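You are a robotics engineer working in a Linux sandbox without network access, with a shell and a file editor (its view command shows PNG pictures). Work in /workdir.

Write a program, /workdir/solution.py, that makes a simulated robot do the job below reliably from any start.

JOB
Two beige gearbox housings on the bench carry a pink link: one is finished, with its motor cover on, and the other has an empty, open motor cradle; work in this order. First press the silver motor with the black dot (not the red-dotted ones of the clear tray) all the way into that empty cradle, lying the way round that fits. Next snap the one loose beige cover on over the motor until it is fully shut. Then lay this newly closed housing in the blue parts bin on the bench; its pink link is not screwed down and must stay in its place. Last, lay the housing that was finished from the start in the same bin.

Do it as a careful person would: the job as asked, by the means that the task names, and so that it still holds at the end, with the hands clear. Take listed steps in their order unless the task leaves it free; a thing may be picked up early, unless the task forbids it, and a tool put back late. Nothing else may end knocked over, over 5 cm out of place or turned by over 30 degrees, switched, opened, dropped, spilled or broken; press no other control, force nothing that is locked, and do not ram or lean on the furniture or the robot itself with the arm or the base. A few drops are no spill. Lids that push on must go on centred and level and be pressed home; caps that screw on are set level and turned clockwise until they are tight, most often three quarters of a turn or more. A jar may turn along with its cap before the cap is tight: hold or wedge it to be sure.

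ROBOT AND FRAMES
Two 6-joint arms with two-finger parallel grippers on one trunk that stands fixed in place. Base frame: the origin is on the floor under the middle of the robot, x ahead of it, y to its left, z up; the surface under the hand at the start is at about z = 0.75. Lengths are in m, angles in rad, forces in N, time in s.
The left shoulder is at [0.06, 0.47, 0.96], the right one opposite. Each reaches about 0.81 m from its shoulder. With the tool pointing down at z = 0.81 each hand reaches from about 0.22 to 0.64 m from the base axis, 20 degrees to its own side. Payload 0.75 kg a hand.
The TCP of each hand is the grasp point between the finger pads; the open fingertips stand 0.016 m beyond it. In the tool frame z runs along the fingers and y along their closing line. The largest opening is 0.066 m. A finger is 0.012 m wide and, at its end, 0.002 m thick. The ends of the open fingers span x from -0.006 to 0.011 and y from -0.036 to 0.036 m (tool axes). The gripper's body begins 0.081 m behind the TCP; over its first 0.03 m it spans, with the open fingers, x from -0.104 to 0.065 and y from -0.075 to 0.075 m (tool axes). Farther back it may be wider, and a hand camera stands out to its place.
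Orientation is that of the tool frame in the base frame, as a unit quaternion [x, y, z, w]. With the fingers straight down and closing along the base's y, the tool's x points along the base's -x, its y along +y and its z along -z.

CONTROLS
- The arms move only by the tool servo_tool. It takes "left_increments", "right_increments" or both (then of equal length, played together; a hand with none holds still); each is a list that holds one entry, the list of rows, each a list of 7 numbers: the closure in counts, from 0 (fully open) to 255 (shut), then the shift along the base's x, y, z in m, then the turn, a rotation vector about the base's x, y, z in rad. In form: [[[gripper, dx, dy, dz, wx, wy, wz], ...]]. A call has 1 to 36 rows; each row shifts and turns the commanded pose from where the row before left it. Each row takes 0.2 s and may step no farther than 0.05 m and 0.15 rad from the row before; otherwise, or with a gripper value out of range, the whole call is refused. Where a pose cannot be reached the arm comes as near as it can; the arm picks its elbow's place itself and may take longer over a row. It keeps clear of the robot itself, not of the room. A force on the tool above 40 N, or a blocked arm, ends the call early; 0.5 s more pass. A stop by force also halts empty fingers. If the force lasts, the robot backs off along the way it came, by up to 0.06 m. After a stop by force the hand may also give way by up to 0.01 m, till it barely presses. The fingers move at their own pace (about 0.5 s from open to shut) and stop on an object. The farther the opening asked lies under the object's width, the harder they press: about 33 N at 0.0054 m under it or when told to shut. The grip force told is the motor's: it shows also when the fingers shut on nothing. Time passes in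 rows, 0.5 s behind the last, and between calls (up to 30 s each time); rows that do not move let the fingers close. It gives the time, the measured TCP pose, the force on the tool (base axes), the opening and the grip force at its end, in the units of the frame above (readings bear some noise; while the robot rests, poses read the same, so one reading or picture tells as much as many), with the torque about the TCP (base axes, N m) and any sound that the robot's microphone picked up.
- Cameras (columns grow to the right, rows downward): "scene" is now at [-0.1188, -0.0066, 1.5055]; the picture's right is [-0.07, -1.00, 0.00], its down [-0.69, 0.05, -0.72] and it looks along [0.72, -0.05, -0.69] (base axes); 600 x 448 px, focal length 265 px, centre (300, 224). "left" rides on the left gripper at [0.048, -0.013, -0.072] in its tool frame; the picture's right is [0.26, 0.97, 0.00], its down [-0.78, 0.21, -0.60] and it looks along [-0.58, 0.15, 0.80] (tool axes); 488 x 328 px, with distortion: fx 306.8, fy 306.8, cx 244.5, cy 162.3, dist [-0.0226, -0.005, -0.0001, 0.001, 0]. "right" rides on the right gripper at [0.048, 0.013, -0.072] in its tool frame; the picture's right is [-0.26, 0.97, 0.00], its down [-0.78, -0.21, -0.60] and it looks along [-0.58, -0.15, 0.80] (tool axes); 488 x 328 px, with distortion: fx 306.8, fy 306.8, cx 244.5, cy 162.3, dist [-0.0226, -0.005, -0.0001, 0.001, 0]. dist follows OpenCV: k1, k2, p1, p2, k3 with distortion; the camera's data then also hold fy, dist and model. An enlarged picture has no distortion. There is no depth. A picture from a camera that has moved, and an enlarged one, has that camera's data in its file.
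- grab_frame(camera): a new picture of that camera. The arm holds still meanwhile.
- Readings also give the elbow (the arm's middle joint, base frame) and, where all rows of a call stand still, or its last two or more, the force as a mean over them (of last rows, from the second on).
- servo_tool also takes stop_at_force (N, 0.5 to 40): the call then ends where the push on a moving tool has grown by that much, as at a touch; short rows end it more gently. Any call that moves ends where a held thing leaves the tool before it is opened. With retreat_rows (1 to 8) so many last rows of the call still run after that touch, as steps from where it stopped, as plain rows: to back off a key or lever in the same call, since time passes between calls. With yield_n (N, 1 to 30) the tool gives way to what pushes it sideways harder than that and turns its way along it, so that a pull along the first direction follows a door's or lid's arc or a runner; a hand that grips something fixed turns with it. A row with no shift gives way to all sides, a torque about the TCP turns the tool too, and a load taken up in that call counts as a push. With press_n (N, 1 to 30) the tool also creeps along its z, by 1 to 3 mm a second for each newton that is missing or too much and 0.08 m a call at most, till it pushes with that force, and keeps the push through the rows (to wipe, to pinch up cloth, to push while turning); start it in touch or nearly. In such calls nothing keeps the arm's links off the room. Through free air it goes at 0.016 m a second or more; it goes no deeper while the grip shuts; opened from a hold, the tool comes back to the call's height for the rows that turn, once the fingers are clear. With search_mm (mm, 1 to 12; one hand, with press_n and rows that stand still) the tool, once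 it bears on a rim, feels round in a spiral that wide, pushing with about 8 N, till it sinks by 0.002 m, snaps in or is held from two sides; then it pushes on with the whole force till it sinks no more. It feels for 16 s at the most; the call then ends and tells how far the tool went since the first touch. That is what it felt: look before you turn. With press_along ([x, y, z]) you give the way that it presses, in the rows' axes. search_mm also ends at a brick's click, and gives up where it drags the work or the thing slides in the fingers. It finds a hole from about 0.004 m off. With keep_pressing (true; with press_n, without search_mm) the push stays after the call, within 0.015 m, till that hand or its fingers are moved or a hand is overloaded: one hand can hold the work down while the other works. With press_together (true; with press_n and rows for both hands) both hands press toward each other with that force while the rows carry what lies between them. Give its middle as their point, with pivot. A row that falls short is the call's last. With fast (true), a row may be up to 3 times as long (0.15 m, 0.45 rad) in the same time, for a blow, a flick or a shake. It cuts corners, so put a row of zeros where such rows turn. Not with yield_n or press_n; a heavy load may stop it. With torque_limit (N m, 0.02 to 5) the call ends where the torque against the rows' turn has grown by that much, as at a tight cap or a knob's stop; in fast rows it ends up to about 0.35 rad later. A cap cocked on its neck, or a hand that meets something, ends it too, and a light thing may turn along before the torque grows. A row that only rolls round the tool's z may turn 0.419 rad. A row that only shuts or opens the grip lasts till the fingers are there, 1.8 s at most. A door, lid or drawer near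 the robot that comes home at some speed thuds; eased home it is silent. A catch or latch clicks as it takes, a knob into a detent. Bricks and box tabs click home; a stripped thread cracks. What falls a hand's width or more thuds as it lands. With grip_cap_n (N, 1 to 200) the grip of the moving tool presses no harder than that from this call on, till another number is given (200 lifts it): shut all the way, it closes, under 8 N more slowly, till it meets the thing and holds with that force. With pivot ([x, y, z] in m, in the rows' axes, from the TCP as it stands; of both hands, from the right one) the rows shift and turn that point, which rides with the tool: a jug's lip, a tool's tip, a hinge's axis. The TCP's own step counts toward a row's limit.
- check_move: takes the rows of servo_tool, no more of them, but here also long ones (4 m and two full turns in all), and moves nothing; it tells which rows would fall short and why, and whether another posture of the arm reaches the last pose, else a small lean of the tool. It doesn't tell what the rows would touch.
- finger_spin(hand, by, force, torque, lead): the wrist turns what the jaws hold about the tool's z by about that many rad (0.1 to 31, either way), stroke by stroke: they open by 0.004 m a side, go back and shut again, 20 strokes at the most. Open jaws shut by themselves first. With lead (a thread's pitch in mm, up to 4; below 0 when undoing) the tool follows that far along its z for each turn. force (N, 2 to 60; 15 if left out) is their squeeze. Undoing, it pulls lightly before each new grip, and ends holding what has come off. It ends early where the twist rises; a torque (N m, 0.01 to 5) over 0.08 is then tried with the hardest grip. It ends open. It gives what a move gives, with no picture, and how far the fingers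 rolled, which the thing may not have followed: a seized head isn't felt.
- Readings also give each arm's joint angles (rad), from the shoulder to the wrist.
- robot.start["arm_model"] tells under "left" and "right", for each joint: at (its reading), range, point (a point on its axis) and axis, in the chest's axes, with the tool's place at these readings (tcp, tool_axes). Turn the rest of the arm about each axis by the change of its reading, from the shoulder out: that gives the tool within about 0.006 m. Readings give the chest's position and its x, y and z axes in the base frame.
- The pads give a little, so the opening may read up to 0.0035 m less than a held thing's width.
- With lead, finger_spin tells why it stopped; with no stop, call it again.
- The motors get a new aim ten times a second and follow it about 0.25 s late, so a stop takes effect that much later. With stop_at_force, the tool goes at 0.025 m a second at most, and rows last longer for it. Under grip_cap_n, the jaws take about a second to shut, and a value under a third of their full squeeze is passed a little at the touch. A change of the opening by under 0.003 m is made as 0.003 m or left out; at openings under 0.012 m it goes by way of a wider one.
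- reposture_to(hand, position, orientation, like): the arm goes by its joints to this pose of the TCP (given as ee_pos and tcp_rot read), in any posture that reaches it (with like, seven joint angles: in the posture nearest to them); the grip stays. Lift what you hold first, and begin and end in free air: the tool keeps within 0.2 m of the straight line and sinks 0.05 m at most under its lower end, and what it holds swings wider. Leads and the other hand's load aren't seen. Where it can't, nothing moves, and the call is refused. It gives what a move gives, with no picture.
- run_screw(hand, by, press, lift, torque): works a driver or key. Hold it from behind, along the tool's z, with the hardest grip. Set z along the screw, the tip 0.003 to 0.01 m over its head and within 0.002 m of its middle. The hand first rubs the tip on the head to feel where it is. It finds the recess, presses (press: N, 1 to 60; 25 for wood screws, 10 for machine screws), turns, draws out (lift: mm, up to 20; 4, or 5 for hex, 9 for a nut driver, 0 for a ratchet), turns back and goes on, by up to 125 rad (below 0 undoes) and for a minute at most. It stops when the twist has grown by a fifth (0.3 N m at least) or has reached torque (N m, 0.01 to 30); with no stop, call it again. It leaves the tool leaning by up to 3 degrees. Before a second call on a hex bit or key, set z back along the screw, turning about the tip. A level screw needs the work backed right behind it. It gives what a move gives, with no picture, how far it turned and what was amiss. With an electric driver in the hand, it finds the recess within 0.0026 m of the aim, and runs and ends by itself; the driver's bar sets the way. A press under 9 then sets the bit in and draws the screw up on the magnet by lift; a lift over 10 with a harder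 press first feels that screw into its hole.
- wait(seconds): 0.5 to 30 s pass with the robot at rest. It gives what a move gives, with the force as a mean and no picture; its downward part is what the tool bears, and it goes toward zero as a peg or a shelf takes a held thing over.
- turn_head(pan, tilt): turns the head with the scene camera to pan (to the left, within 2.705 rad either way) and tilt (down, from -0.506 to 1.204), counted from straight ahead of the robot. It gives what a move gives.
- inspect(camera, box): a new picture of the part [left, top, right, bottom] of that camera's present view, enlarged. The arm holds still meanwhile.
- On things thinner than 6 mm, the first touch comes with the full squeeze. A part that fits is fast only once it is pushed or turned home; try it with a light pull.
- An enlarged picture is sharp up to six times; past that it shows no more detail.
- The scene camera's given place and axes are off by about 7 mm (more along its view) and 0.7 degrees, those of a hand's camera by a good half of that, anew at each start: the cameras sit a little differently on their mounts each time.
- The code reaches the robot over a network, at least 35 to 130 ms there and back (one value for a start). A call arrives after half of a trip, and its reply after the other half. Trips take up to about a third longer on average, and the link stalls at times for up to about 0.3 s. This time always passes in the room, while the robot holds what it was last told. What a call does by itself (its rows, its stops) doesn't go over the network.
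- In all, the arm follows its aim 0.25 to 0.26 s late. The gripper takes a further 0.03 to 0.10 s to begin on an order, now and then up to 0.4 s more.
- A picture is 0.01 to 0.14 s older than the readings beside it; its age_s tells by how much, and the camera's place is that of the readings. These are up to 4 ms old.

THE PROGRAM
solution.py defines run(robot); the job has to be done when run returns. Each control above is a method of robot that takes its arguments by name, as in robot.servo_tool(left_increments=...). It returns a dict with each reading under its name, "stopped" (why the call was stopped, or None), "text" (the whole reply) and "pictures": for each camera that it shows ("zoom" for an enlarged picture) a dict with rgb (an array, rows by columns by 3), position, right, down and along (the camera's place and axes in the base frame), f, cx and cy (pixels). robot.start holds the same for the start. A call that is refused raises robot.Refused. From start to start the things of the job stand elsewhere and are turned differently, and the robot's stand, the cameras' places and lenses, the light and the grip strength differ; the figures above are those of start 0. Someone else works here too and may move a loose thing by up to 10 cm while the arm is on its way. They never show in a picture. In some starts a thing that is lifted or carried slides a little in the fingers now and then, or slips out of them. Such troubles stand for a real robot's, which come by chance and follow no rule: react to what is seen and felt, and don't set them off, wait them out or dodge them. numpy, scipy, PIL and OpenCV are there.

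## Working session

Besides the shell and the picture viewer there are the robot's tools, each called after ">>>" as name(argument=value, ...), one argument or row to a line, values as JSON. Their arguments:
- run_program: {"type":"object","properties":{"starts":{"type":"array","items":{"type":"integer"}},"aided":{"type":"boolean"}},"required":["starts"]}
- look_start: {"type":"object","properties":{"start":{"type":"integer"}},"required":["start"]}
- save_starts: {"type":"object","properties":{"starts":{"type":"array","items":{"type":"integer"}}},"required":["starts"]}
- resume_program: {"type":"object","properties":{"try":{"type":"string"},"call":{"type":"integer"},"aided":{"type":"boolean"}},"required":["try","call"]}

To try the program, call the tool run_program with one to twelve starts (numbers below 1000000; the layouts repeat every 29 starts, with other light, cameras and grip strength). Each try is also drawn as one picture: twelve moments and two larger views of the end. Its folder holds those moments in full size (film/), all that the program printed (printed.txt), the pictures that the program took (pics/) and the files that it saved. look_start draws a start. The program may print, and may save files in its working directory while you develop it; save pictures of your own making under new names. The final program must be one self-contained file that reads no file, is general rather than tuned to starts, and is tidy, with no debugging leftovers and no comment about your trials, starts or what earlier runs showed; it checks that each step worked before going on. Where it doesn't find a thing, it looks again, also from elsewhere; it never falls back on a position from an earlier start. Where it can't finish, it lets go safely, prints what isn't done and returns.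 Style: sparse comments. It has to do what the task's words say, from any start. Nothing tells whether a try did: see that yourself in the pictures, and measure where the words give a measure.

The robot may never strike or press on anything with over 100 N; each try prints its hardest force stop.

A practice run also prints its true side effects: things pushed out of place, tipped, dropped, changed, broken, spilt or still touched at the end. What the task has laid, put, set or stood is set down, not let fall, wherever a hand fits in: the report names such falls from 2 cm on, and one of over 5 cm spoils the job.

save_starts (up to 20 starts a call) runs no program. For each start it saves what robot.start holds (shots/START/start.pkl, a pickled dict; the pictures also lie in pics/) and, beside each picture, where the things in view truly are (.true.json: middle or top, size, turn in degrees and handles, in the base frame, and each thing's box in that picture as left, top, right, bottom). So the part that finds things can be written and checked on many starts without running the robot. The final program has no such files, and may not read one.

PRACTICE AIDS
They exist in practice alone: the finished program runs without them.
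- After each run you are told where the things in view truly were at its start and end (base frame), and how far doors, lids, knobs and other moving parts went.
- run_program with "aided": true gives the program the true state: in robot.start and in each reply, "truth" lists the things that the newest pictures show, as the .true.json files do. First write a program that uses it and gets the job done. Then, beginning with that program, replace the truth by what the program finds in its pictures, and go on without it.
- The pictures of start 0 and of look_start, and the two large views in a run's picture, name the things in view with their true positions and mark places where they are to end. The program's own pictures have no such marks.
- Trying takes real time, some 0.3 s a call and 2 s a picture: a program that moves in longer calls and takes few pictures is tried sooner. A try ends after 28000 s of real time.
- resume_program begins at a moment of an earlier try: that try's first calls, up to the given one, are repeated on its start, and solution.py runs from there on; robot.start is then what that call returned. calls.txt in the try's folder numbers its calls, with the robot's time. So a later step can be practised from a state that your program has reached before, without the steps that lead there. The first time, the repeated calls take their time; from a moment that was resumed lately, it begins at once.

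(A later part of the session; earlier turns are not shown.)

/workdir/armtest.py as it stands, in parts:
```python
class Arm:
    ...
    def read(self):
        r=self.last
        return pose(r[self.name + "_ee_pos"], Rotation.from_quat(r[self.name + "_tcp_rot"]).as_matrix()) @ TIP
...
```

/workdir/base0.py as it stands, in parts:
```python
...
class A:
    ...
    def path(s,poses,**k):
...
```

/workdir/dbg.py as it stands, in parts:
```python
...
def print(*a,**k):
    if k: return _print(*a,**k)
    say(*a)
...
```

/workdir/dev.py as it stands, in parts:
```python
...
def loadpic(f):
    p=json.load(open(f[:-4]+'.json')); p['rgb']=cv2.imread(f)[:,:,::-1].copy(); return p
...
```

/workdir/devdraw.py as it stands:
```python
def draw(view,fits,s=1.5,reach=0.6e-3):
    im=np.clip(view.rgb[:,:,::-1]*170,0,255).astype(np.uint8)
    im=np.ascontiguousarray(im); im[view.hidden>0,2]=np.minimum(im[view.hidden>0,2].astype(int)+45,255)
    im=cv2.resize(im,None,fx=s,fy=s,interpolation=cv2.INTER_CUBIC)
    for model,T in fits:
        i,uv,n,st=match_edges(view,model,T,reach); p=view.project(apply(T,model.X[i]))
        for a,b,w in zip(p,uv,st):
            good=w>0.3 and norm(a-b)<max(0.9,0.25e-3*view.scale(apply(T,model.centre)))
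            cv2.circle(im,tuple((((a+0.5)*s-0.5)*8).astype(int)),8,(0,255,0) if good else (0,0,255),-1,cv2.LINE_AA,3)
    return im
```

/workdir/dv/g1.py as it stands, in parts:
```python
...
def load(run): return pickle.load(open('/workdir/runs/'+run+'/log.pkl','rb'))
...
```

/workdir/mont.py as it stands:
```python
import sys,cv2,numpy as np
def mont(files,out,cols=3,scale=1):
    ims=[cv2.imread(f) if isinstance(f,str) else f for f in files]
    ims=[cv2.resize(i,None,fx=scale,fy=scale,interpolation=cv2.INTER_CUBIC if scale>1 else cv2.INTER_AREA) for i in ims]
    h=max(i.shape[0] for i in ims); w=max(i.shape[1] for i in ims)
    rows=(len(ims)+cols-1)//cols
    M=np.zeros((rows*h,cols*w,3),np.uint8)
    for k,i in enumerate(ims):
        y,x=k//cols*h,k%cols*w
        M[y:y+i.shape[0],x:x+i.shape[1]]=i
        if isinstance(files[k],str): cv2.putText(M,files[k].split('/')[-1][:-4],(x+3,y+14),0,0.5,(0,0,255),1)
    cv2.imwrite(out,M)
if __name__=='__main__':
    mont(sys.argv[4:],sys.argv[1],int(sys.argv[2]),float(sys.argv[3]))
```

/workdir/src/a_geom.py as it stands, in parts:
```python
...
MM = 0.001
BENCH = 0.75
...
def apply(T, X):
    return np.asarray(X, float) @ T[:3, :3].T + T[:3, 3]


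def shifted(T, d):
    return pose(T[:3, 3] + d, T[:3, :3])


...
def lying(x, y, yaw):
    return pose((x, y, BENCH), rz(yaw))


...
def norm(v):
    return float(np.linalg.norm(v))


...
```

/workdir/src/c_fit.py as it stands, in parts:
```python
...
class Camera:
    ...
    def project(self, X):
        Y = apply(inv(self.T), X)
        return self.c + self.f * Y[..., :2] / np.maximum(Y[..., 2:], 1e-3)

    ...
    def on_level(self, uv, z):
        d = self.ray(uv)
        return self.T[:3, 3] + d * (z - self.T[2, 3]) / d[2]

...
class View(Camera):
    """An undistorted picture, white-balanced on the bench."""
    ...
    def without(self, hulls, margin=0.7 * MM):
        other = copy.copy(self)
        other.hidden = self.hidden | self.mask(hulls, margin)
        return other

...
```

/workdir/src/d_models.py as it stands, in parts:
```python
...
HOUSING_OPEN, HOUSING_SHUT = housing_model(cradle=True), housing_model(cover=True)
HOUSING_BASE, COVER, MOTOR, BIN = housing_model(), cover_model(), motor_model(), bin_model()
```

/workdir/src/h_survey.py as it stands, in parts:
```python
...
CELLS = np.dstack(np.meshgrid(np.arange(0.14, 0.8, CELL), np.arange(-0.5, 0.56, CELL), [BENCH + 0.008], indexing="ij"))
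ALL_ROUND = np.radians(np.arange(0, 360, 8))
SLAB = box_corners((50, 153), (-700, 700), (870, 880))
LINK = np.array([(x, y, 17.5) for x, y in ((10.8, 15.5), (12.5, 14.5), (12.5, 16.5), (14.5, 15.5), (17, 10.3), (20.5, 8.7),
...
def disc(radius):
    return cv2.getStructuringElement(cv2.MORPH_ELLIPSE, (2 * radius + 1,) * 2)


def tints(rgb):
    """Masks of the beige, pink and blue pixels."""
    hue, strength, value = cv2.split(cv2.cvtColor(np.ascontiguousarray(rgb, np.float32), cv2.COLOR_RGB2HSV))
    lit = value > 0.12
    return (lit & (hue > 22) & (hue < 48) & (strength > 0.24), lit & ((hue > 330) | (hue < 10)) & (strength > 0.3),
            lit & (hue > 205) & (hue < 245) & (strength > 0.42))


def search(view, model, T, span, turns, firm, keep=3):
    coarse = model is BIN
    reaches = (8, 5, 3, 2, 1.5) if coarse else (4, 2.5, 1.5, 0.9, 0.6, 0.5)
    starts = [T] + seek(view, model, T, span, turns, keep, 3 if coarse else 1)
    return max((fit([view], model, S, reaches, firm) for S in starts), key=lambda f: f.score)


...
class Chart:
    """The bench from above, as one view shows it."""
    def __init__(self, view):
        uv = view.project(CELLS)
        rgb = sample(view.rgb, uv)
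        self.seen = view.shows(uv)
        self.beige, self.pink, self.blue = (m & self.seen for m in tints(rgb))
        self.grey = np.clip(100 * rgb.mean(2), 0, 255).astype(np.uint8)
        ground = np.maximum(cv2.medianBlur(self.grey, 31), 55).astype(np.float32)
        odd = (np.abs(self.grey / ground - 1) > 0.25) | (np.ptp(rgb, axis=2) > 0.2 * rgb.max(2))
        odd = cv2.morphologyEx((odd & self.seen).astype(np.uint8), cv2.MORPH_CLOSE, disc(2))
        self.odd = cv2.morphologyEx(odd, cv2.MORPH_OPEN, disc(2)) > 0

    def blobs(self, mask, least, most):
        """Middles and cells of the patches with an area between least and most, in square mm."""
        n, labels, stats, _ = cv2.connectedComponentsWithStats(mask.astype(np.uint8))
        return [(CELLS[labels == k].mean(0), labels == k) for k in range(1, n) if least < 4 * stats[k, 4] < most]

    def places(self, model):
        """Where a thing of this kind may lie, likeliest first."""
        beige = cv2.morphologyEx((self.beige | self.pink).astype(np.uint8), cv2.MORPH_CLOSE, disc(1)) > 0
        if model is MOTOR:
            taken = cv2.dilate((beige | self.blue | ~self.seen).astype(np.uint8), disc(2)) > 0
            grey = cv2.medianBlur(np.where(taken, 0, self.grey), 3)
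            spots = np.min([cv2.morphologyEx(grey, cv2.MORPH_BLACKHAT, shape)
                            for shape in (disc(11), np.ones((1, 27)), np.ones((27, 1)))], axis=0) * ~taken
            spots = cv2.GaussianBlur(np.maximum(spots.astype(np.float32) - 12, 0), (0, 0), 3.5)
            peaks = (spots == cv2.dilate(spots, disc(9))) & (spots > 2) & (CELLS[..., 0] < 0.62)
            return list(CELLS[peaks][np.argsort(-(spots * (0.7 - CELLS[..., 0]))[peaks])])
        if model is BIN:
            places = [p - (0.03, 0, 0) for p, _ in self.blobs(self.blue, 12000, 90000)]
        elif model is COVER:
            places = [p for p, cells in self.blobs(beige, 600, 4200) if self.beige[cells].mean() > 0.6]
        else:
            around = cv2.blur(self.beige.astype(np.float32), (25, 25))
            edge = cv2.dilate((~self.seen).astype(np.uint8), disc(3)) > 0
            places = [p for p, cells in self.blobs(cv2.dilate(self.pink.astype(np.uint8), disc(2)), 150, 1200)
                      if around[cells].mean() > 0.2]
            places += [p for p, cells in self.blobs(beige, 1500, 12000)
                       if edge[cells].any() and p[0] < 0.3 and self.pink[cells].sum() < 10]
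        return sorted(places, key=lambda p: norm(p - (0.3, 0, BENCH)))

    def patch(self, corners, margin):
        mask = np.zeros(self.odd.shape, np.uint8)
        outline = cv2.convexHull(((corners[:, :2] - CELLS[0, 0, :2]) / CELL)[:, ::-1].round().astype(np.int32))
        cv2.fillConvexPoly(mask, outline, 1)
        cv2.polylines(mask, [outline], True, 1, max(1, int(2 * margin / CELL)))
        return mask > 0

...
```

View /workdir/v/a.png

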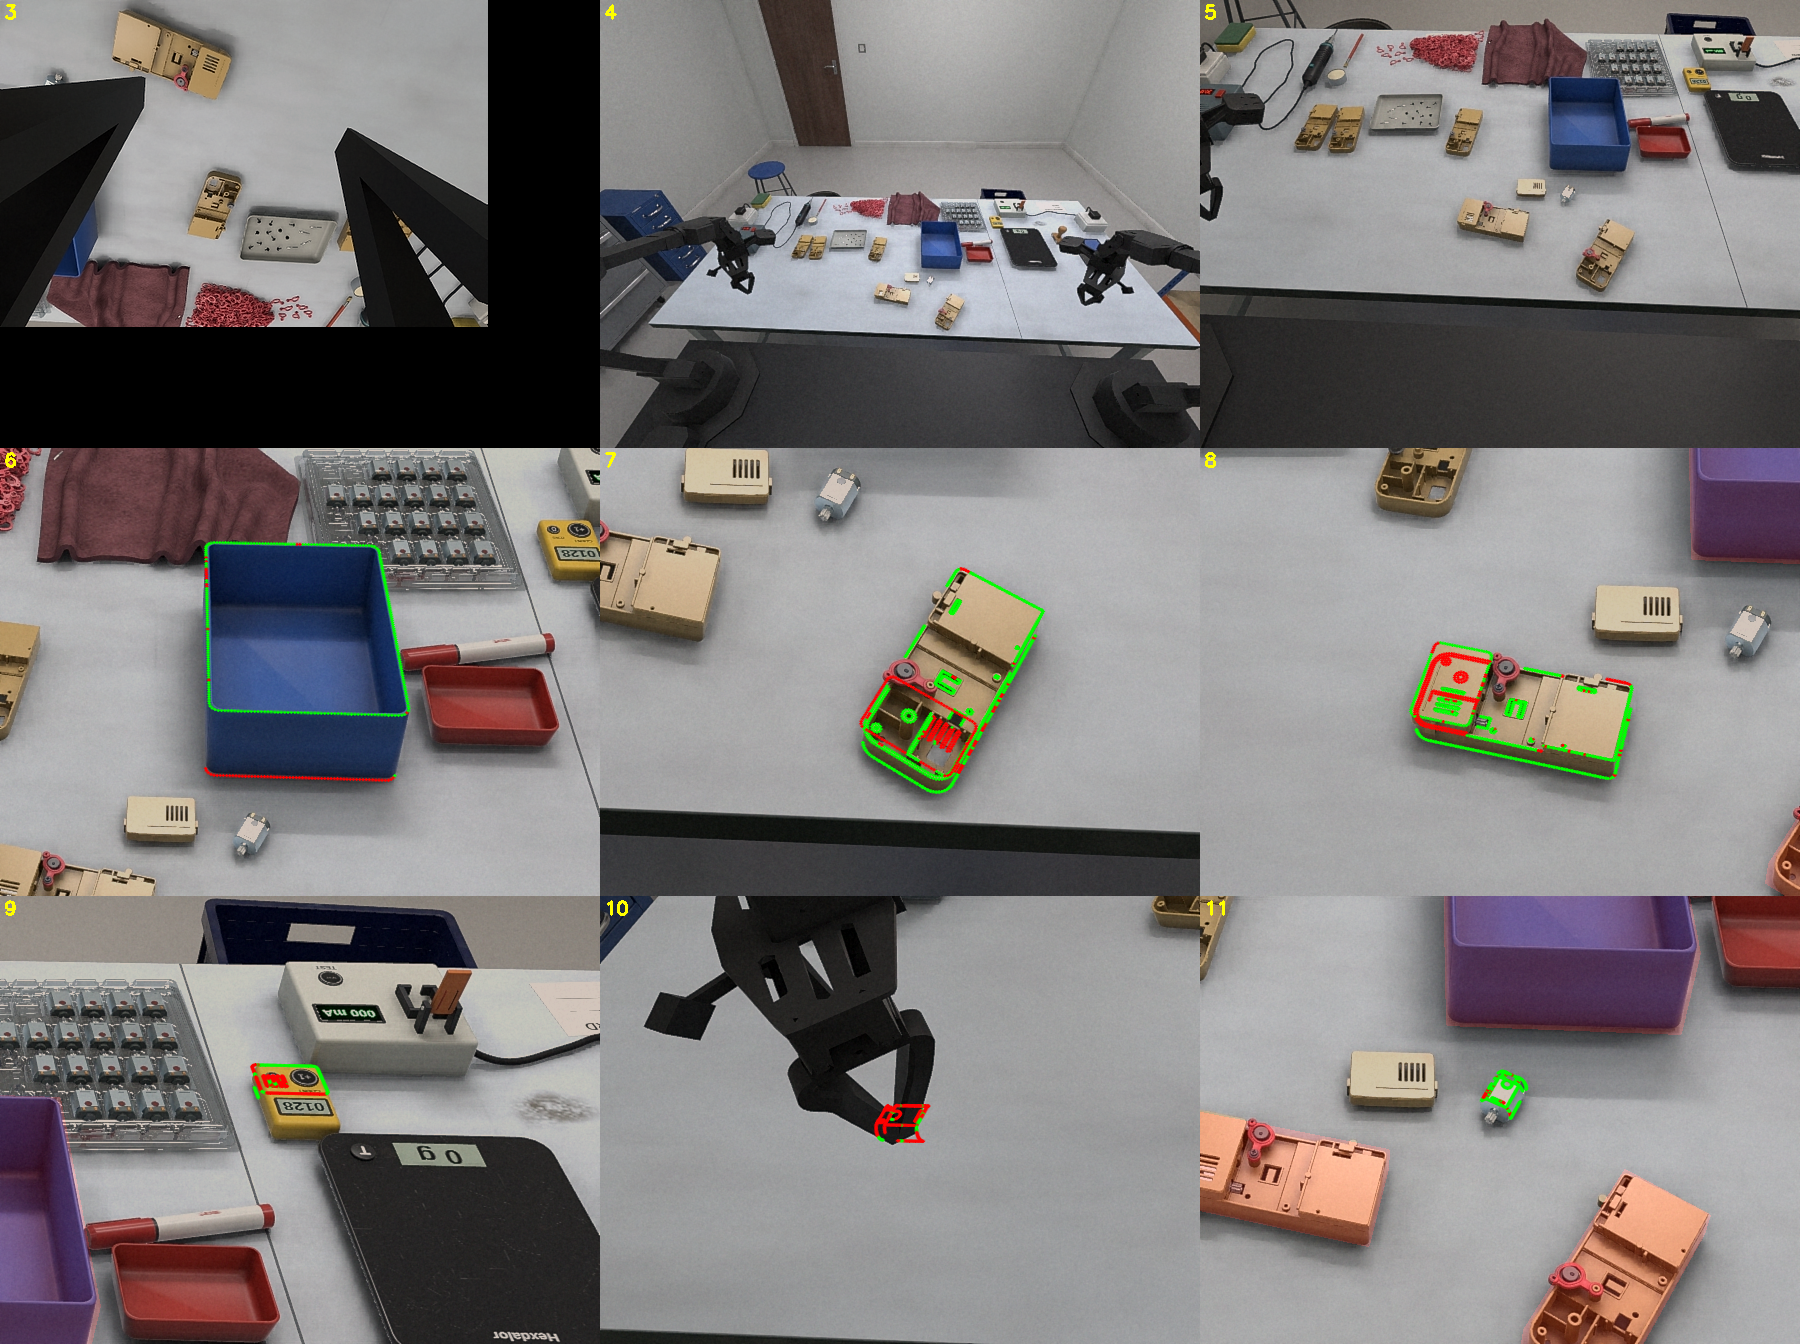

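>>> save_starts(
  starts=[83,1001,1002,1003,1004,1005,1006,1007,1008,1009,1010,1011,1012,1013,1014,1015,1016,1017,1018,1019],
)

```text
shots/83: start.pkl, pics/000_scene.true.json, pics/000_right.true.json, pics/000_left.true.json
shots/1001: start.pkl, pics/000_scene.true.json, pics/000_right.true.json, pics/000_left.true.json
shots/1002: start.pkl, pics/000_scene.true.json, pics/000_right.true.json, pics/000_left.true.json
shots/1003: start.pkl, pics/000_scene.true.json, pics/000_right.true.json, pics/000_left.true.json
shots/1004: start.pkl, pics/000_scene.true.json, pics/000_right.true.json, pics/000_left.true.json
shots/1005: start.pkl, pics/000_scene.true.json, pics/000_right.true.json, pics/000_left.true.json
shots/1006: start.pkl, pics/000_scene.true.json, pics/000_right.true.json, pics/000_left.true.json
shots/1007: start.pkl, pics/000_scene.true.json, pics/000_right.true.json, pics/000_left.true.json
shots/1008: start.pkl, pics/000_scene.true.json, pics/000_right.true.json, pics/000_left.true.json
shots/1009: start.pkl, pics/000_scene.true.json, pics/000_right.true.json, pics/000_left.true.json
shots/1010: start.pkl, pics/000_scene.true.json, pics/000_right.true.json, pics/000_left.true.json
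shots/1011: start.pkl, pics/000_scene.true.json, pics/000_right.true.json, pics/000_left.true.json
shots/1012: start.pkl, pics/000_scene.true.json, pics/000_right.true.json, pics/000_left.true.json
shots/1013: start.pkl, pics/000_scene.true.json, pics/000_right.true.json, pics/000_left.true.json
shots/1014: start.pkl, pics/000_scene.true.json, pics/000_right.true.json, pics/000_left.true.json
shots/1015: start.pkl, pics/000_scene.true.json, pics/000_right.true.json, pics/000_left.true.json
shots/1016: start.pkl, pics/000_scene.true.json, pics/000_right.true.json, pics/000_left.true.json
shots/1017: start.pkl, pics/000_scene.true.json, pics/000_right.true.json, pics/000_left.true.json
shots/1018: start.pkl, pics/000_scene.true.json, pics/000_right.true.json, pics/000_left.true.json
shots/1019: start.pkl, pics/000_scene.true.json, pics/000_right.true.json, pics/000_left.true.json
```

>>> save_starts(
  starts=[1020,1021,1022,1023,1024,1025,1026,1027,1028,1029,1030,1031,1032,1033,1034,1035,1036,1037,1038,1039],
)

```text
shots/1020: start.pkl, pics/000_scene.true.json, pics/000_right.true.json, pics/000_left.true.json
shots/1021: start.pkl, pics/000_scene.true.json, pics/000_right.true.json, pics/000_left.true.json
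shots/1022: start.pkl, pics/000_scene.true.json, pics/000_right.true.json, pics/000_left.true.json
shots/1023: start.pkl, pics/000_scene.true.json, pics/000_right.true.json, pics/000_left.true.json
shots/1024: start.pkl, pics/000_scene.true.json, pics/000_right.true.json, pics/000_left.true.json
shots/1025: start.pkl, pics/000_scene.true.json, pics/000_right.true.json, pics/000_left.true.json
shots/1026: start.pkl, pics/000_scene.true.json, pics/000_right.true.json, pics/000_left.true.json
shots/1027: start.pkl, pics/000_scene.true.json, pics/000_right.true.json, pics/000_left.true.json
shots/1028: start.pkl, pics/000_scene.true.json, pics/000_right.true.json, pics/000_left.true.json
shots/1029: start.pkl, pics/000_scene.true.json, pics/000_right.true.json, pics/000_left.true.json
shots/1030: start.pkl, pics/000_scene.true.json, pics/000_right.true.json, pics/000_left.true.json
shots/1031: start.pkl, pics/000_scene.true.json, pics/000_right.true.json, pics/000_left.true.json
shots/1032: start.pkl, pics/000_scene.true.json, pics/000_right.true.json, pics/000_left.true.json
shots/1033: start.pkl, pics/000_scene.true.json, pics/000_right.true.json, pics/000_left.true.json
shots/1034: start.pkl, pics/000_scene.true.json, pics/000_right.true.json, pics/000_left.true.json
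shots/1035: start.pkl, pics/000_scene.true.json, pics/000_right.true.json, pics/000_left.true.json
shots/1036: start.pkl, pics/000_scene.true.json, pics/000_right.true.json, pics/000_left.true.json
shots/1037: start.pkl, pics/000_scene.true.json, pics/000_right.true.json, pics/000_left.true.json
shots/1038: start.pkl, pics/000_scene.true.json, pics/000_right.true.json, pics/000_left.true.json
shots/1039: start.pkl, pics/000_scene.true.json, pics/000_right.true.json, pics/000_left.true.json
```

```bash
cd /workdir; cat dev.py | head -40; ls shots/83 shots/83/pics; python3 -c "
import json; d=json.load(open('shots/83/pics/000_scene.true.json')); print(type(d)); print(json.dumps(d)[:900])"
```

```text
import glob,json,pickle,time,sys
for f in sorted(glob.glob('/workdir/src/*.py')): exec(compile(open(f).read(),f,'exec'))
from mont import mont
np.set_printoptions(precision=2,suppress=True,linewidth=200)
def loadpic(f):
    p=json.load(open(f[:-4]+'.json')); p['rgb']=cv2.imread(f)[:,:,::-1].copy(); return p
exec(open('/workdir/devdraw.py').read())
shots/83:
pics
start.pkl

shots/83/pics:
000_left.json
000_left.png
000_left.true.json
000_right.json
000_right.png
000_right.true.json
000_scene.json
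000_scene.png
000_scene.true.json
<class 'dict'>
{"time_s": 0.0, "things": [{"name": "black-dotted motor", "centre": [0.456, -0.066, 0.757], "size": [0.02, 0.037, 0.015], "yaw": -118.0, "tilt": 0, "foot_top_z": [0.75, 0.765], "box": [288, 256, 295, 265]}, {"name": "motor cradle of the housing with a loose link", "top": [0.299, -0.116, 0.752], "size": [0.02, 0.038], "yaw": 58.0}, {"name": "housing with a loose link", "centre": [0.338, -0.122, 0.761], "size": [0.057, 0.12, 0.022], "yaw": 58.0, "tilt": 0, "foot_top_z": [0.75, 0.772], "box": [300, 269, 326, 304]}, {"name": "pin bin", "top": [0.62, -0.11, 0.754], "size": [0.13, 0.18], "yaw": 90.0}, {"name": "closed motor housing", "centre": [0.398, 0.066, 0.761], "size": [0.057, 0.12, 0.022], "yaw": -11.0, "tilt": 0, "foot_top_z": [0.75, 0.772], "box": [238, 272, 274, 288]}, {"name": "motor cover", "centre": [0.403, 0.107, 0.767], "size": [0.056, 0.037, 0.012], "yaw": -11.0, "tilt": 0, "foo
```

```bash
cd /workdir && cat > dv/col.py <<'E'
import sys; sys.path.insert(0,'/workdir')
from dev import *
import os
rows=[]; ims=[]
for d in sorted(glob.glob('/workdir/shots/*'),key=lambda s:int(s.split('/')[-1])):
    n=int(d.split('/')[-1]); p=loadpic(d+'/pics/000_scene.png'); v=View(p); tr=json.load(open(d+'/pics/000_scene.true.json'))['things']
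    for t in tr:
        if (t['name']=='motor cover' and t['centre'][2]<0.76) or t['name'] in('closed motor housing','housing with a loose link'):
            l,tp,r,b=t['box']; px=v.rgb[tp:b+1,l:r+1]
            if px.size==0: continue
            hsv=cv2.cvtColor(np.ascontiguousarray(px,np.float32),cv2.COLOR_RGB2HSV).reshape(-1,3)
            m=(hsv[:,2]>0.55)&(hsv[:,0]>15)&(hsv[:,0]<70)&(hsv[:,1]>0.07)
            if m.sum()<20: continue
            rows.append((np.median(hsv[m,1]),n,t['name'][:12],np.percentile(hsv[m,0],[10,50,90]).round(),np.percentile(hsv[m,1],[10,50,90]).round(2),np.median(hsv[m,2]).round(2),m.sum(),v.white.round()))
    hsv=cv2.cvtColor(np.ascontiguousarray(v.rgb,np.float32),cv2.COLOR_RGB2HSV)
rows.sort(key=lambda r:r[0])
for r in rows[:22]+rows[-3:]: print(*r[1:])
print(len(rows), 'hue range',min(r[3][0] for r in rows),max(r[3][2] for r in rows))
for r in rows[:12]:
    im=cv2.imread('/workdir/shots/%d/pics/000_scene.png'%r[1])[190:340,170:400]; im=cv2.resize(im,None,fx=1.6,fy=1.6); cv2.putText(im,str(r[1]),(3,15),0,0.6,(0,255,255),2); ims.append(im)
mont(ims,'/workdir/v/a.png',4,1)
E
python3 dv/col.py
```

```text
1007 motor cover [42. 53. 59.] [0.08 0.1  0.14] 1.38 87 [181. 172. 162.]
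1001 motor cover [34. 43. 48.] [0.08 0.1  0.2 ] 1.39 56 [183. 186. 185.]
1030 motor cover [36. 50. 58.] [0.09 0.11 0.17] 1.25 142 [204. 191. 186.]
1023 motor cover [39. 53. 63.] [0.09 0.11 0.19] 1.3 149 [196. 195. 195.]
8 motor cover [38. 44. 48.] [0.09 0.12 0.16] 1.26 103 [203. 209. 205.]
1018 motor cover [36. 38. 40.] [0.09 0.14 0.18] 1.38 130 [178. 184. 189.]
83 motor cover [29. 35. 41.] [0.08 0.14 0.18] 1.31 109 [194. 203. 204.]
1003 motor cover [37. 43. 61.] [0.09 0.15 0.21] 1.23 135 [206. 205. 204.]
1011 motor cover [35. 44. 50.] [0.1  0.16 0.21] 1.19 162 [213. 218. 217.]
1019 motor cover [32. 36. 38.] [0.09 0.16 0.21] 1.34 114 [168. 161. 148.]
13 motor cover [30. 33. 36.] [0.12 0.17 0.19] 1.46 106 [147. 158. 159.]
18 motor cover [29. 31. 32.] [0.11 0.17 0.19] 1.42 111 [152. 159. 166.]
1035 motor cover [33. 36. 38.] [0.11 0.18 0.22] 1.42 127 [165. 163. 160.]
10 motor cover [39. 41. 46.] [0.1  0.18 0.24] 1.38 128 [177. 170. 157.]
11 motor cover [30. 33. 35.] [0.14 0.18 0.22] 1.41 99 [143. 152. 163.]
1037 motor cover [31. 33. 36.] [0.09 0.18 0.21] 1.32 158 [179. 186. 188.]
15 motor cover [33. 37. 55.] [0.09 0.18 0.25] 1.23 185 [207. 206. 207.]
1029 motor cover [34. 40. 50.] [0.11 0.18 0.25] 1.23 227 [206. 210. 214.]
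25 motor cover [32. 35. 37.] [0.12 0.19 0.22] 1.35 107 [168. 172. 167.]
1039 housing with [28. 34. 42.] [0.11 0.19 0.29] 1.22 395 [187. 187. 182.]
1026 motor cover [33. 35. 37.] [0.11 0.19 0.24] 1.32 150 [171. 168. 157.]
1028 motor cover [37. 39. 40.] [0.11 0.19 0.24] 1.25 216 [184. 190. 195.]
1009 closed motor [34. 37. 39.] [0.26 0.48 0.52] 0.91 497 [191. 194. 197.]
5 closed motor [33. 36. 38.] [0.22 0.48 0.52] 0.86 531 [182. 198. 207.]
7 closed motor [35. 37. 38.] [0.27 0.49 0.53] 0.9 737 [188. 185. 183.]
207 hue range 27.0 63.0
```

View /workdir/v/a.png

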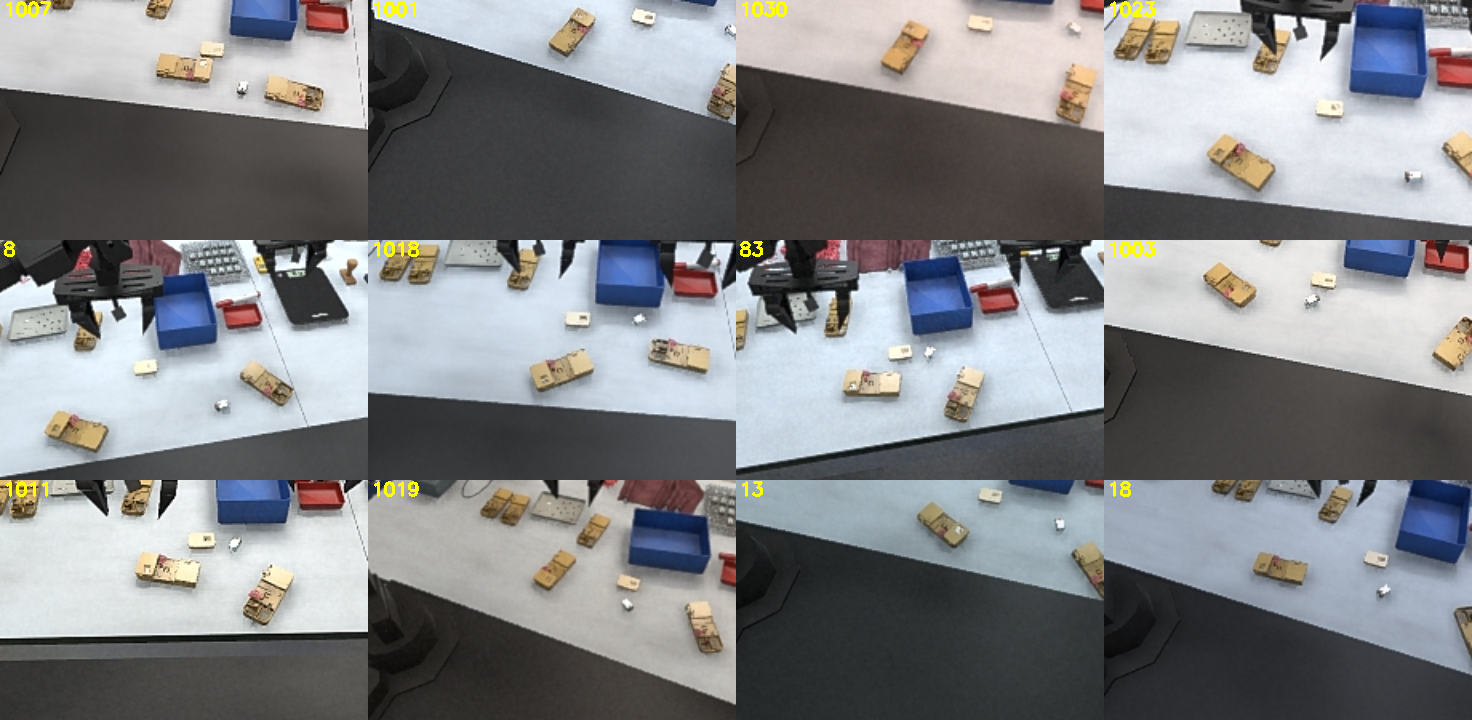

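```bash
cd /workdir && cat > dv/cand.py <<'E'
import sys; sys.path.insert(0,'/workdir')
from dev import *
import collections
res=collections.defaultdict(list)
for d in sorted(glob.glob('/workdir/shots/*'),key=lambda s:int(s.split('/')[-1])):
    n=int(d.split('/')[-1]); p=loadpic(d+'/pics/000_scene.png'); v=View(p).without([SLAB]); tr=json.load(open(d+'/pics/000_scene.true.json'))['things']
    get=lambda name:[t for t in tr if t['name']==name and 'centre' in t and (name!='motor cover' or t['centre'][2]<0.76)]
    hulls=[]
    for name,model in (('pin bin',BIN),('housing with a loose link',HOUSING_OPEN),('closed motor housing',HOUSING_SHUT),('motor cover',COVER),('black-dotted motor',MOTOR)):
        t=get(name)
        if not t: continue
        t=t[0]; c=np.array(t['centre'])
        P=Chart(v.without(hulls,2*MM)).places(model)
        ds=[norm((q-c)[:2]) for q in P]; ok=[i for i,x in enumerate(ds) if x<(0.06 if model is BIN else 0.05 if 'hous' in name else 0.035)]
        res[name].append((n,ok[0] if ok else -1,len(P)))
        T=lying(c[0],c[1],np.radians(t['yaw'])); 
        # the camera's error: shift the hull to the picture's box
        l,tp,r,b=t['box']; uv=v.project(apply(T,model.hull)); mid=(uv.min(0)+uv.max(0))/2
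        sh=v.on_level(np.array([l+r,tp+b])/2,0.76)-v.on_level(mid,0.76)
        hulls.append(apply(shifted(T,sh if norm(sh)<0.025 else 0*sh),model.hull))
for k,r in res.items(): print(k,len(r),'missed',[n for n,i,_ in r if i<0],'ranks',collections.Counter(i for _,i,_ in r).most_common(),'mean n %.1f'%np.mean([x[2] for x in r]))
E
python3 dv/cand.py
python3 - <<'E'
def sub(f,a,b):
    s=open(f).read(); assert s.count(a)==1,(f,a,s.count(a)); open(f,'w').write(s.replace(a,b))
h='/workdir/src/h_survey.py'
sub(h,'''    """Masks of the beige, pink and blue pixels."""''','''    """How strongly beige each pixel is, and masks of the pink and the blue ones."""''')
sub(h,'''    return (lit & (hue > 22) & (hue < 48) & (strength > 0.24), lit''','''    return (strength * (lit & (hue > 20) & (hue < 66)), lit''')
sub(h,'''(m & self.seen for m in tints(rgb))''','''(m * self.seen for m in tints(rgb))''')
sub(h,'''        beige = cv2.morphologyEx((self.beige | self.pink).astype(np.uint8), cv2.MORPH_CLOSE, disc(1)) > 0
        if model is MOTOR:
            taken = cv2.dilate((beige | self.blue''','''        beige, *paler = (cv2.morphologyEx(((self.beige > least) | self.pink).astype(np.uint8), cv2.MORPH_CLOSE, disc(1)) > 0
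                         for least in BEIGE_LEVELS)
        if model is MOTOR:
            taken = cv2.dilate((beige | self.blue''')
sub(h,'''            places = [p for p, cells in self.blobs(beige, 600, 4200) if self.beige[cells].mean() > 0.6]''',
'''            places = []
            for mask in (*paler, beige, self.odd & ~self.blue):
                places += [p for p, cells in self.blobs(mask, 600, 4200)
                           if paler[-1][cells].mean() > 0.25 and self.pink[cells].mean() < 0.3 and all(norm(p - q) > 0.02 for q in places)]''')
sub(h,'''cv2.blur(self.beige.astype(np.float32), (25, 25))''','''cv2.blur((paler[0] & ~self.pink).astype(np.float32), (25, 25))''')
sub(h,'''SLAB = box''','''BEIGE_LEVELS = (0.24, 0.14, 0.07)  # glare bleaches beige almost to white
SLAB = box''')
E
python3 dv/cand.py
```

```text
pin bin 69 missed [] ranks [(0, 69)] mean n 1.0
housing with a loose link 69 missed [1016, 1025] ranks [(0, 49), (1, 18), (-1, 2)] mean n 1.9
closed motor housing 69 missed [4, 25, 27, 1019, 1024, 1039] ranks [(0, 62), (-1, 6), (1, 1)] mean n 1.0
motor cover 69 missed [0, 8, 10, 11, 13, 15, 17, 18, 21, 25, 83, 1001, 1003, 1007, 1008, 1011, 1014, 1018, 1019, 1023, 1026, 1028, 1029, 1030, 1035, 1037] ranks [(0, 42), (-1, 26), (1, 1)] mean n 1.9
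black-dotted motor 69 missed [19, 1005, 1010, 1018, 1034] ranks [(0, 41), (1, 20), (-1, 5), (2, 3)] mean n 5.0
pin bin 69 missed [] ranks [(0, 69)] mean n 1.0
housing with a loose link 69 missed [1025] ranks [(0, 50), (1, 18), (-1, 1)] mean n 1.9
closed motor housing 69 missed [4, 25, 27, 1019, 1024, 1039] ranks [(0, 62), (-1, 6), (1, 1)] mean n 1.0
motor cover 69 missed [] ranks [(0, 61), (1, 5), (2, 3)] mean n 6.7
black-dotted motor 69 missed [19, 1005, 1010, 1018, 1034] ranks [(0, 41), (1, 20), (-1, 5), (2, 3)] mean n 5.0
```

```bash
cd /workdir && cat > dv/cand2.py <<'E'
import sys; sys.path.insert(0,'/workdir')
from dev import *
ims=[]
for name,ns in (('housing with a loose link',[1025]),('closed motor housing',[4,25,27,1019,1024,1039]),('black-dotted motor',[19,1005,1010,1018,1034])):
  for n in ns:
    d='/workdir/shots/%d'%n; tr=json.load(open(d+'/pics/000_scene.true.json'))['things']
    t=[t for t in tr if t['name']==name][0]; l,tp,r,b=t['box']; cx,cy=(l+r)//2,(tp+b)//2
    im=cv2.imread(d+'/pics/000_scene.png')[cy-35:cy+35,cx-45:cx+45]; im=cv2.resize(im,None,fx=4,fy=4,interpolation=cv2.INTER_CUBIC); cv2.putText(im,'%d %s'%(n,np.round(t['centre'][:2],2)),(3,15),0,0.6,(0,0,255),2); ims.append(im)
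mont(ims,'/workdir/v/a.png',4,1)
E
python3 dv/cand2.py
```

```text
(no output)
```

View /workdir/v/a.png

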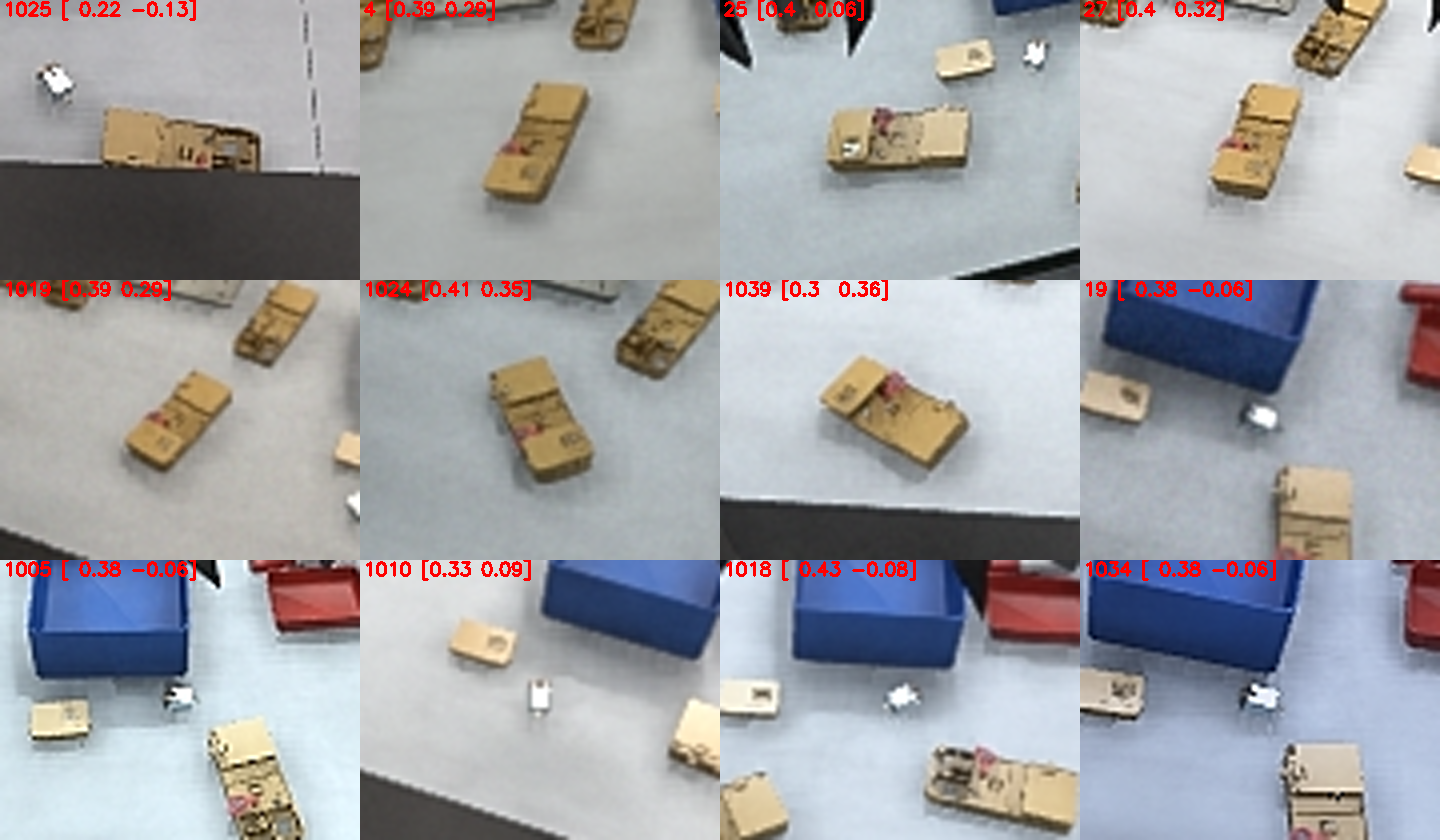

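```bash
cd /workdir && python3 - <<'E'
def sub(f,a,b):
    s=open(f).read(); assert s.count(a)==1,(f,a,s.count(a)); open(f,'w').write(s.replace(a,b))
h='/workdir/src/h_survey.py'
s=open(h).read()
a=s.index('    def places(self, model):'); b=s.index('    def patch(')
s=s[:a]+'''    def specks(self, taken):
        """Small patches that are darker or brighter than all round them, strongest and nearest first."""
        spots = 0
        for fill, hat in ((0, cv2.MORPH_BLACKHAT), (255, cv2.MORPH_TOPHAT)):
            grey = cv2.medianBlur(np.where(taken, np.uint8(fill), self.grey), 3)
            depth = np.min([cv2.morphologyEx(grey, hat, shape) for shape in (disc(11), np.ones((1, 27)), np.ones((27, 1)))], axis=0)
            spots += np.maximum(depth.astype(np.float32) - 12, 0) * ~taken
        spots = cv2.GaussianBlur(spots, (0, 0), 3.5)
        peaks = (spots == cv2.dilate(spots, disc(9))) & (spots > 1.5) & (CELLS[..., 0] < 0.62)
        return list(CELLS[peaks][np.argsort(-(spots * (0.7 - CELLS[..., 0]))[peaks])])

    def places(self, model):
        """Where a thing of this kind may lie, likeliest first."""
        beige, pale, palest = (cv2.morphologyEx(((self.beige > least) | self.pink).astype(np.uint8), cv2.MORPH_CLOSE, disc(1)) > 0
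                               for least in BEIGE_LEVELS)
        if model is MOTOR:
            return self.specks(cv2.dilate((beige | self.blue | ~self.seen).astype(np.uint8), disc(2)) > 0)
        if model is BIN:
            places = [p - (0.03, 0, 0) for p, _ in self.blobs(self.blue, 12000, 90000)]
        elif model is COVER:
            places = [p for mask in (pale, palest, beige, self.odd & ~self.blue) for p, cells in self.blobs(mask, 600, 4200)
                      if (palest & ~self.pink)[cells].mean() > 0.3]
        else:
            around = cv2.blur((pale & ~self.pink).astype(np.float32), (25, 25))
            edge = cv2.dilate((~self.seen).astype(np.uint8), disc(3)) > 0
            places = [p for p, cells in self.blobs(cv2.dilate(self.pink.astype(np.uint8), disc(2)), 150, 1200)
                      if around[cells].mean() > 0.2]
            places += [p for p, cells in self.blobs(pale, 1500, 12000)
                       if self.pink[cells].mean() < 0.3 and (cells.sum() > 1000 or edge[cells].any() and p[0] < 0.3)]
        near = 0.02 if model is COVER else 0.04
        places = [p for k, p in enumerate(places) if all(norm(p - q) > near for q in places[:k])]
        return sorted(places, key=lambda p: norm(p - (0.3, 0, BENCH)))

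'''+s[b:]
open(h,'w').write(s)
E
python3 dv/cand.py; ls dv
```

```text
pin bin 69 missed [] ranks [(0, 69)] mean n 1.0
housing with a loose link 69 missed [] ranks [(0, 51), (1, 18)] mean n 3.5
closed motor housing 69 missed [25, 1039] ranks [(0, 64), (1, 3), (-1, 2)] mean n 2.5
motor cover 69 missed [] ranks [(0, 61), (1, 5), (2, 3)] mean n 6.7
black-dotted motor 69 missed [] ranks [(0, 45), (1, 17), (2, 6), (4, 1)] mean n 7.6
OR.pkl
bend.py
binbf.py
binbf2.py
cand.py
cand2.py
col.py
cover.py
edge.py
err_013_start2.pkl
err_014_start16.pkl
err_014_start21.pkl
err_014_start8.pkl
first.pkl
first.py
first2.py
g1.py
g2.py
g3.py
g4.py
g5.py
jf.py
kfit.py
lay.py
mockarm.py
plan.py
plan2.py
t1.py
t2.py
t3.py
t4.py
t5.py
t6.py
t7.py
t8.py
tips.py
vis.py
```

```bash
cd /workdir && python3 - <<'E'
def sub(f,a,b):
    s=open(f).read(); assert s.count(a)==1,(f,a,s.count(a)); open(f,'w').write(s.replace(a,b))
h='/workdir/src/h_survey.py'
sub(h,'''        near = 0.02 if model is COVER else 0.04
        places = [p for k, p in enumerate(places) if all(norm(p - q) > near for q in places[:k])]''','''        places = [p for k, p in enumerate(places) if all(norm(p - q) > 0.02 for q in places[:k])]''')
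E
python3 dv/cand.py
cat > dv/cand3.py <<'E'
# candidates in the overviews of logged runs, against what identify found then
import sys,re; sys.path.insert(0,'/workdir')
from dev import *
import collections
res=collections.defaultdict(list); seen=set()
for run in sorted(glob.glob('/workdir/runs/0[34]*_start*'),reverse=True):
    n=run.split('start')[1]
    if n in seen or not glob.glob(run+'/log.pkl'): continue
    txt=open(run+'/log.txt').read(); m=re.search(r'identify blue bin True .* v(\d+)',txt)
    if not m: continue
    seen.add(n); L=pickle.load(open(run+'/log.pkl','rb')); r=L['views'][int(m.group(1))-1]
    v=View({'rgb':r['rgb'],'f':r['f'],'cx':r['cx'],'cy':r['cy']},r['T'],r['white']).without([SLAB]); hulls=[]; out=[]
    for name,model in (('blue bin',BIN),('housing with the loose link',HOUSING_OPEN),('finished housing',HOUSING_SHUT),('cover',COVER),('motor',MOTOR)):
        m=re.search(r'identify %s (\w+) (?:\(([-\d.]+) ([-\d.]+) [\d.]+ \| ([-\d.]+))?'%name,txt); first=m.group(1)
        m=re.search(r'identify %s True \(([-\d.]+) ([-\d.]+) [\d.]+ \| ([-\d.]+)'%name,txt)
        if not m: out.append(name[:5]+':never'); continue
        x,y,a=map(float,m.groups()); T=lying(x*MM,y*MM,np.radians(a))
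        P=Chart(v.without(hulls,2*MM)).places(model); ds=[norm((q-T[:3,3])[:2]) for q in P]
        ok=[i for i,d in enumerate(ds) if d<(0.05 if model is BIN else 0.035)]
        out.append('%s:%s%s'%(name[:5],ok[0] if ok else 'MISS','' if first=='True' else '(was late)')); hulls.append(apply(T,model.hull))
    print(n,*out)
E
python3 dv/cand3.py
```

```text
pin bin 69 missed [] ranks [(0, 69)] mean n 1.0
housing with a loose link 69 missed [] ranks [(0, 49), (2, 13), (1, 7)] mean n 5.4
closed motor housing 69 missed [] ranks [(0, 66), (1, 3)] mean n 3.5
motor cover 69 missed [] ranks [(0, 61), (1, 5), (2, 3)] mean n 6.7
black-dotted motor 69 missed [] ranks [(0, 45), (1, 17), (2, 6), (4, 1)] mean n 7.6
87 blue :0 housi:2 finis:0(was late) cover:1 motor:0
86 blue :0 housi:2(was late) finis:0 cover:2(was late) motor:5
85 blue :0 housi:0 finis:0 cover:0 motor:0
84 blue :0 housi:0 finis:0 cover:1 motor:1
83 blue :0 housi:1 finis:0 cover:never motor:1
81 blue :0 housi:0 finis:0 cover:1 motor:0
82 blue :0 housi:0 finis:1 cover:0 motor:1
80 blue :0 housi:0 finis:0(was late) cover:0 motor:0
78 blue :0 housi:0 finis:0 cover:1 motor:2
77 blue :0 housi:0 finis:0 cover:0 motor:2
76 blue :0 housi:0 finis:0 cover:0 motor:0
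75 blue :0 housi:0 finis:0 cover:0(was late) motor:0
74 blue :0 housi:0 finis:0 cover:0 motor:1
73 blue :0 housi:0 finis:0 cover:0 motor:0
71 blue :0 housi:2 finis:0 cover:0 motor:0
70 blue :0 housi:0 finis:0 cover:0 motor:0
69 blue :0 housi:0 finis:0 cover:0 motor:0
68 blue :0 housi:0 finis:0 cover:0 motor:0
67 blue :0 housi:0 finis:0 cover:0 motor:0
59 blue :0 housi:0 finis:0 cover:1 motor:0
58 blue :0 housi:2 finis:0 cover:0 motor:1
66 blue :0 housi:2 finis:0 cover:0 motor:0
5 blue :0 housi:0 finis:0 cover:0 motor:0
3 blue :0 housi:2 finis:0 cover:0 motor:1
14 blue :0 housi:0 finis:0 cover:2 motor:1
64 blue :0 housi:0 finis:0 cover:0 motor:0(was late)
62 blue :0 housi:0 finis:0 cover:0 motor:0
60 blue :0 housi:0 finis:0 cover:0 motor:0
37 blue :0 housi:2 finis:0 cover:0 motor:0
```

```bash
cd /workdir && for s in 86 87 80; do grep identify runs/0[34]*_start$s/log.txt | head -14 | cut -c1-130 | sed 's/housing with the loose link/FRESH/'; done; awk '$1>140 && $1<160 || $1>325 && $1<350|| $1>465 && $1<480' runs/040_start86/log.txt | grep -v identify | cut -c1-150
```

```text
  14.2 identify blue bin True (587.7 -56.3 750.0 | 90.2 t0.0) v7 BIN 0.85/338 
  14.2 identify FRESH False  v9 HOUSING_OPEN 0.52/529 HOUSING_SHUT 0.55/512 
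  14.2 identify finished housing True (329.8 58.0 750.0 | -2.1 t0.0) v10 HOUSING_SHUT 0.79/486 HOUSING_OPEN 0.44/504 
  14.2 identify cover False  v12 COVER 0.46/327 cpu 2.2
  14.2 identify motor True (393.1 20.3 750.0 | -1.7 t0.0) v13 MOTOR 0.75/279 
  21.2 identify FRESH True (303.0 -105.2 750.0 | -67.0 t0.0) v16 HOUSING_OPEN 0.73/530 HOUSING_SHUT 0.56/512
  21.2 identify cover False  v17 COVER 0.36/327 
  24.5 identify cover False  v21 COVER 0.46/357 
  32.3 identify cover False  v22  
  34.6 identify cover False  v24 COVER 0.79/103 
  46.7 identify cover False  v25  
  49.2 identify cover False  v26  
  58.5 identify cover False  v28 COVER 0.56/117 
  61.6 identify cover False  v29  
   9.9 identify blue bin True (623.2 80.3 750.0 | 171.4 t0.0) v6 BIN 0.87/411 
   9.9 identify FRESH True (325.8 -147.7 750.0 | 119.0 t0.0) v8 HOUSING_OPEN 0.67/528 HOUSING_SHUT 0.38/510 
   9.9 identify finished housing False  v9 HOUSING_SHUT 0.44/513 HOUSING_OPEN 0.27/531 
   9.9 identify cover True (468.5 95.9 750.0 | 89.7 t0.0) v10 COVER 0.71/357 
   9.9 identify motor True (432.8 -33.1 750.0 | -151.1 t0.0) v11 MOTOR 0.92/280 
  16.2 identify finished housing False  v14 HOUSING_SHUT 0.39/512 HOUSING_OPEN 0.22/530 
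  19.1 identify finished housing False  v17 HOUSING_SHUT 0.58/513 HOUSING_OPEN 0.32/531 
  26.2 identify finished housing False  v18  
  28.8 identify finished housing False  v19  
  40.2 identify finished housing False  v21 HOUSING_SHUT 0.52/306 HOUSING_OPEN 0.21/347 
  43.4 identify finished housing True (344.3 111.1 750.0 | 123.7 t0.0) v23 HOUSING_SHUT 0.96/292 HOUSING_OPEN 0.34/310 
 273.6 identify blue bin True (623.1 80.4 750.0 | 171.4 t0.0) v55 BIN 0.87/411 
 273.6 identify FRESH False  v56 HOUSING_SHUT 0.59/510 HOUSING_OPEN 0.39/527 
 273.6 identify finished housing False  v57 HOUSING_SHUT 0.42/513 HOUSING_OPEN 0.27/531 
  10.3 identify blue bin True (532.1 -47.4 750.0 | 90.6 t0.0) v6 BIN 0.70/338 
  10.3 identify FRESH True (246.5 -143.8 750.0 | -168.6 t0.0) v7 HOUSING_OPEN 0.81/531 HOUSING_SHUT 0.42/513
  10.3 identify finished housing False  v8 HOUSING_SHUT 0.46/512 HOUSING_OPEN 0.22/530 
  10.3 identify cover True (377.9 61.2 750.0 | 90.9 t0.0) v9 COVER 0.92/343 
  10.3 identify motor True (330.7 92.8 750.0 | -90.7 t0.0) v10 MOTOR 0.92/305 
  16.2 identify finished housing False  v13 HOUSING_SHUT 0.46/511 HOUSING_OPEN 0.27/529 
  18.8 identify finished housing True (342.6 199.8 750.0 | -99.4 t0.0) v16 HOUSING_SHUT 0.85/472 HOUSING_OPEN 0.51/490 
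 311.2 identify blue bin True (532.2 -47.4 750.0 | 90.6 t0.0) v53 BIN 0.72/338 
 311.2 identify FRESH True (251.1 -165.2 750.0 | -172.9 t0.0) v54 HOUSING_OPEN 0.85/531 HOUSING_SHUT 0.50/51
 311.2 identify finished housing False  v55 HOUSING_SHUT 0.47/511 HOUSING_OPEN 0.29/529 
 311.2 identify cover True (291.0 -1.2 750.0 | -149.7 t0.0) v56 COVER 0.95/327 
 311.2 identify finished housing True (341.8 202.1 750.0 | -99.7 t0.0) v57 HOUSING_SHUT 0.90/512 HOUSING_OPEN 0.56/530 
 356.3 identify blue bin True (532.2 -47.4 750.0 | 90.6 t0.0) v62 BIN 0.71/338 
 356.3 identify FRESH True (251.1 -165.2 750.0 | -172.9 t0.0) v63 HOUSING_OPEN 0.85/531 HOUSING_SHUT 0.49/51
 155.1 sight TROUBLE the motor is not where it was v41 MOTOR 0.37/266
 155.1 take TROUBLE the motor is not where it was v41 MOTOR 0.37/266
 155.1 seat_motor TROUBLE the motor is not where it was v41 MOTOR 0.37/266
 155.1 the motor is not where it was
 332.2 sight right cover (428.0 54.4 748.0 | 89.7 t0.2) v82 COVER 0.95/313 
 337.8 sight right cover (427.8 55.1 748.9 | 89.5 t0.6) v83 COVER 0.92/313 
 347.1 let_go 0.0637 z 756.3 
 347.1 take TROUBLE the fingers missed the cover v83 COVER 0.92/313
 347.1 snap_cover TROUBLE the fingers missed the cover v83 COVER 0.92/313
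 347.1 the fingers missed the cover
 473.6 take cover width 0.0514 hold (0.6 -7.3 6.6 | 170.6 t0.2) 
 476.2 feel [-0.09  0.67 -0.64] [ 0.08  0.16 -0.07] v114 COVER 0.67/272 tips 0.85/271 
 476.2 sight TROUBLE the housing with the loose link is not where it was v114 COVER 0.67/272 tips 0.85/271 HOUSING_OPEN 0.36/39
 476.2 gauge TROUBLE the housing with the loose link is not where it was v114 COVER 0.67/272 tips 0.85/271 HOUSING_OPEN 0.36/39
 476.2 snap_cover TROUBLE the housing with the loose link is not where it was v114 COVER 0.67/272 tips 0.85/271 HOUSING_OPEN 0.36/39
 476.2 the housing with the loose link is not where it was
```

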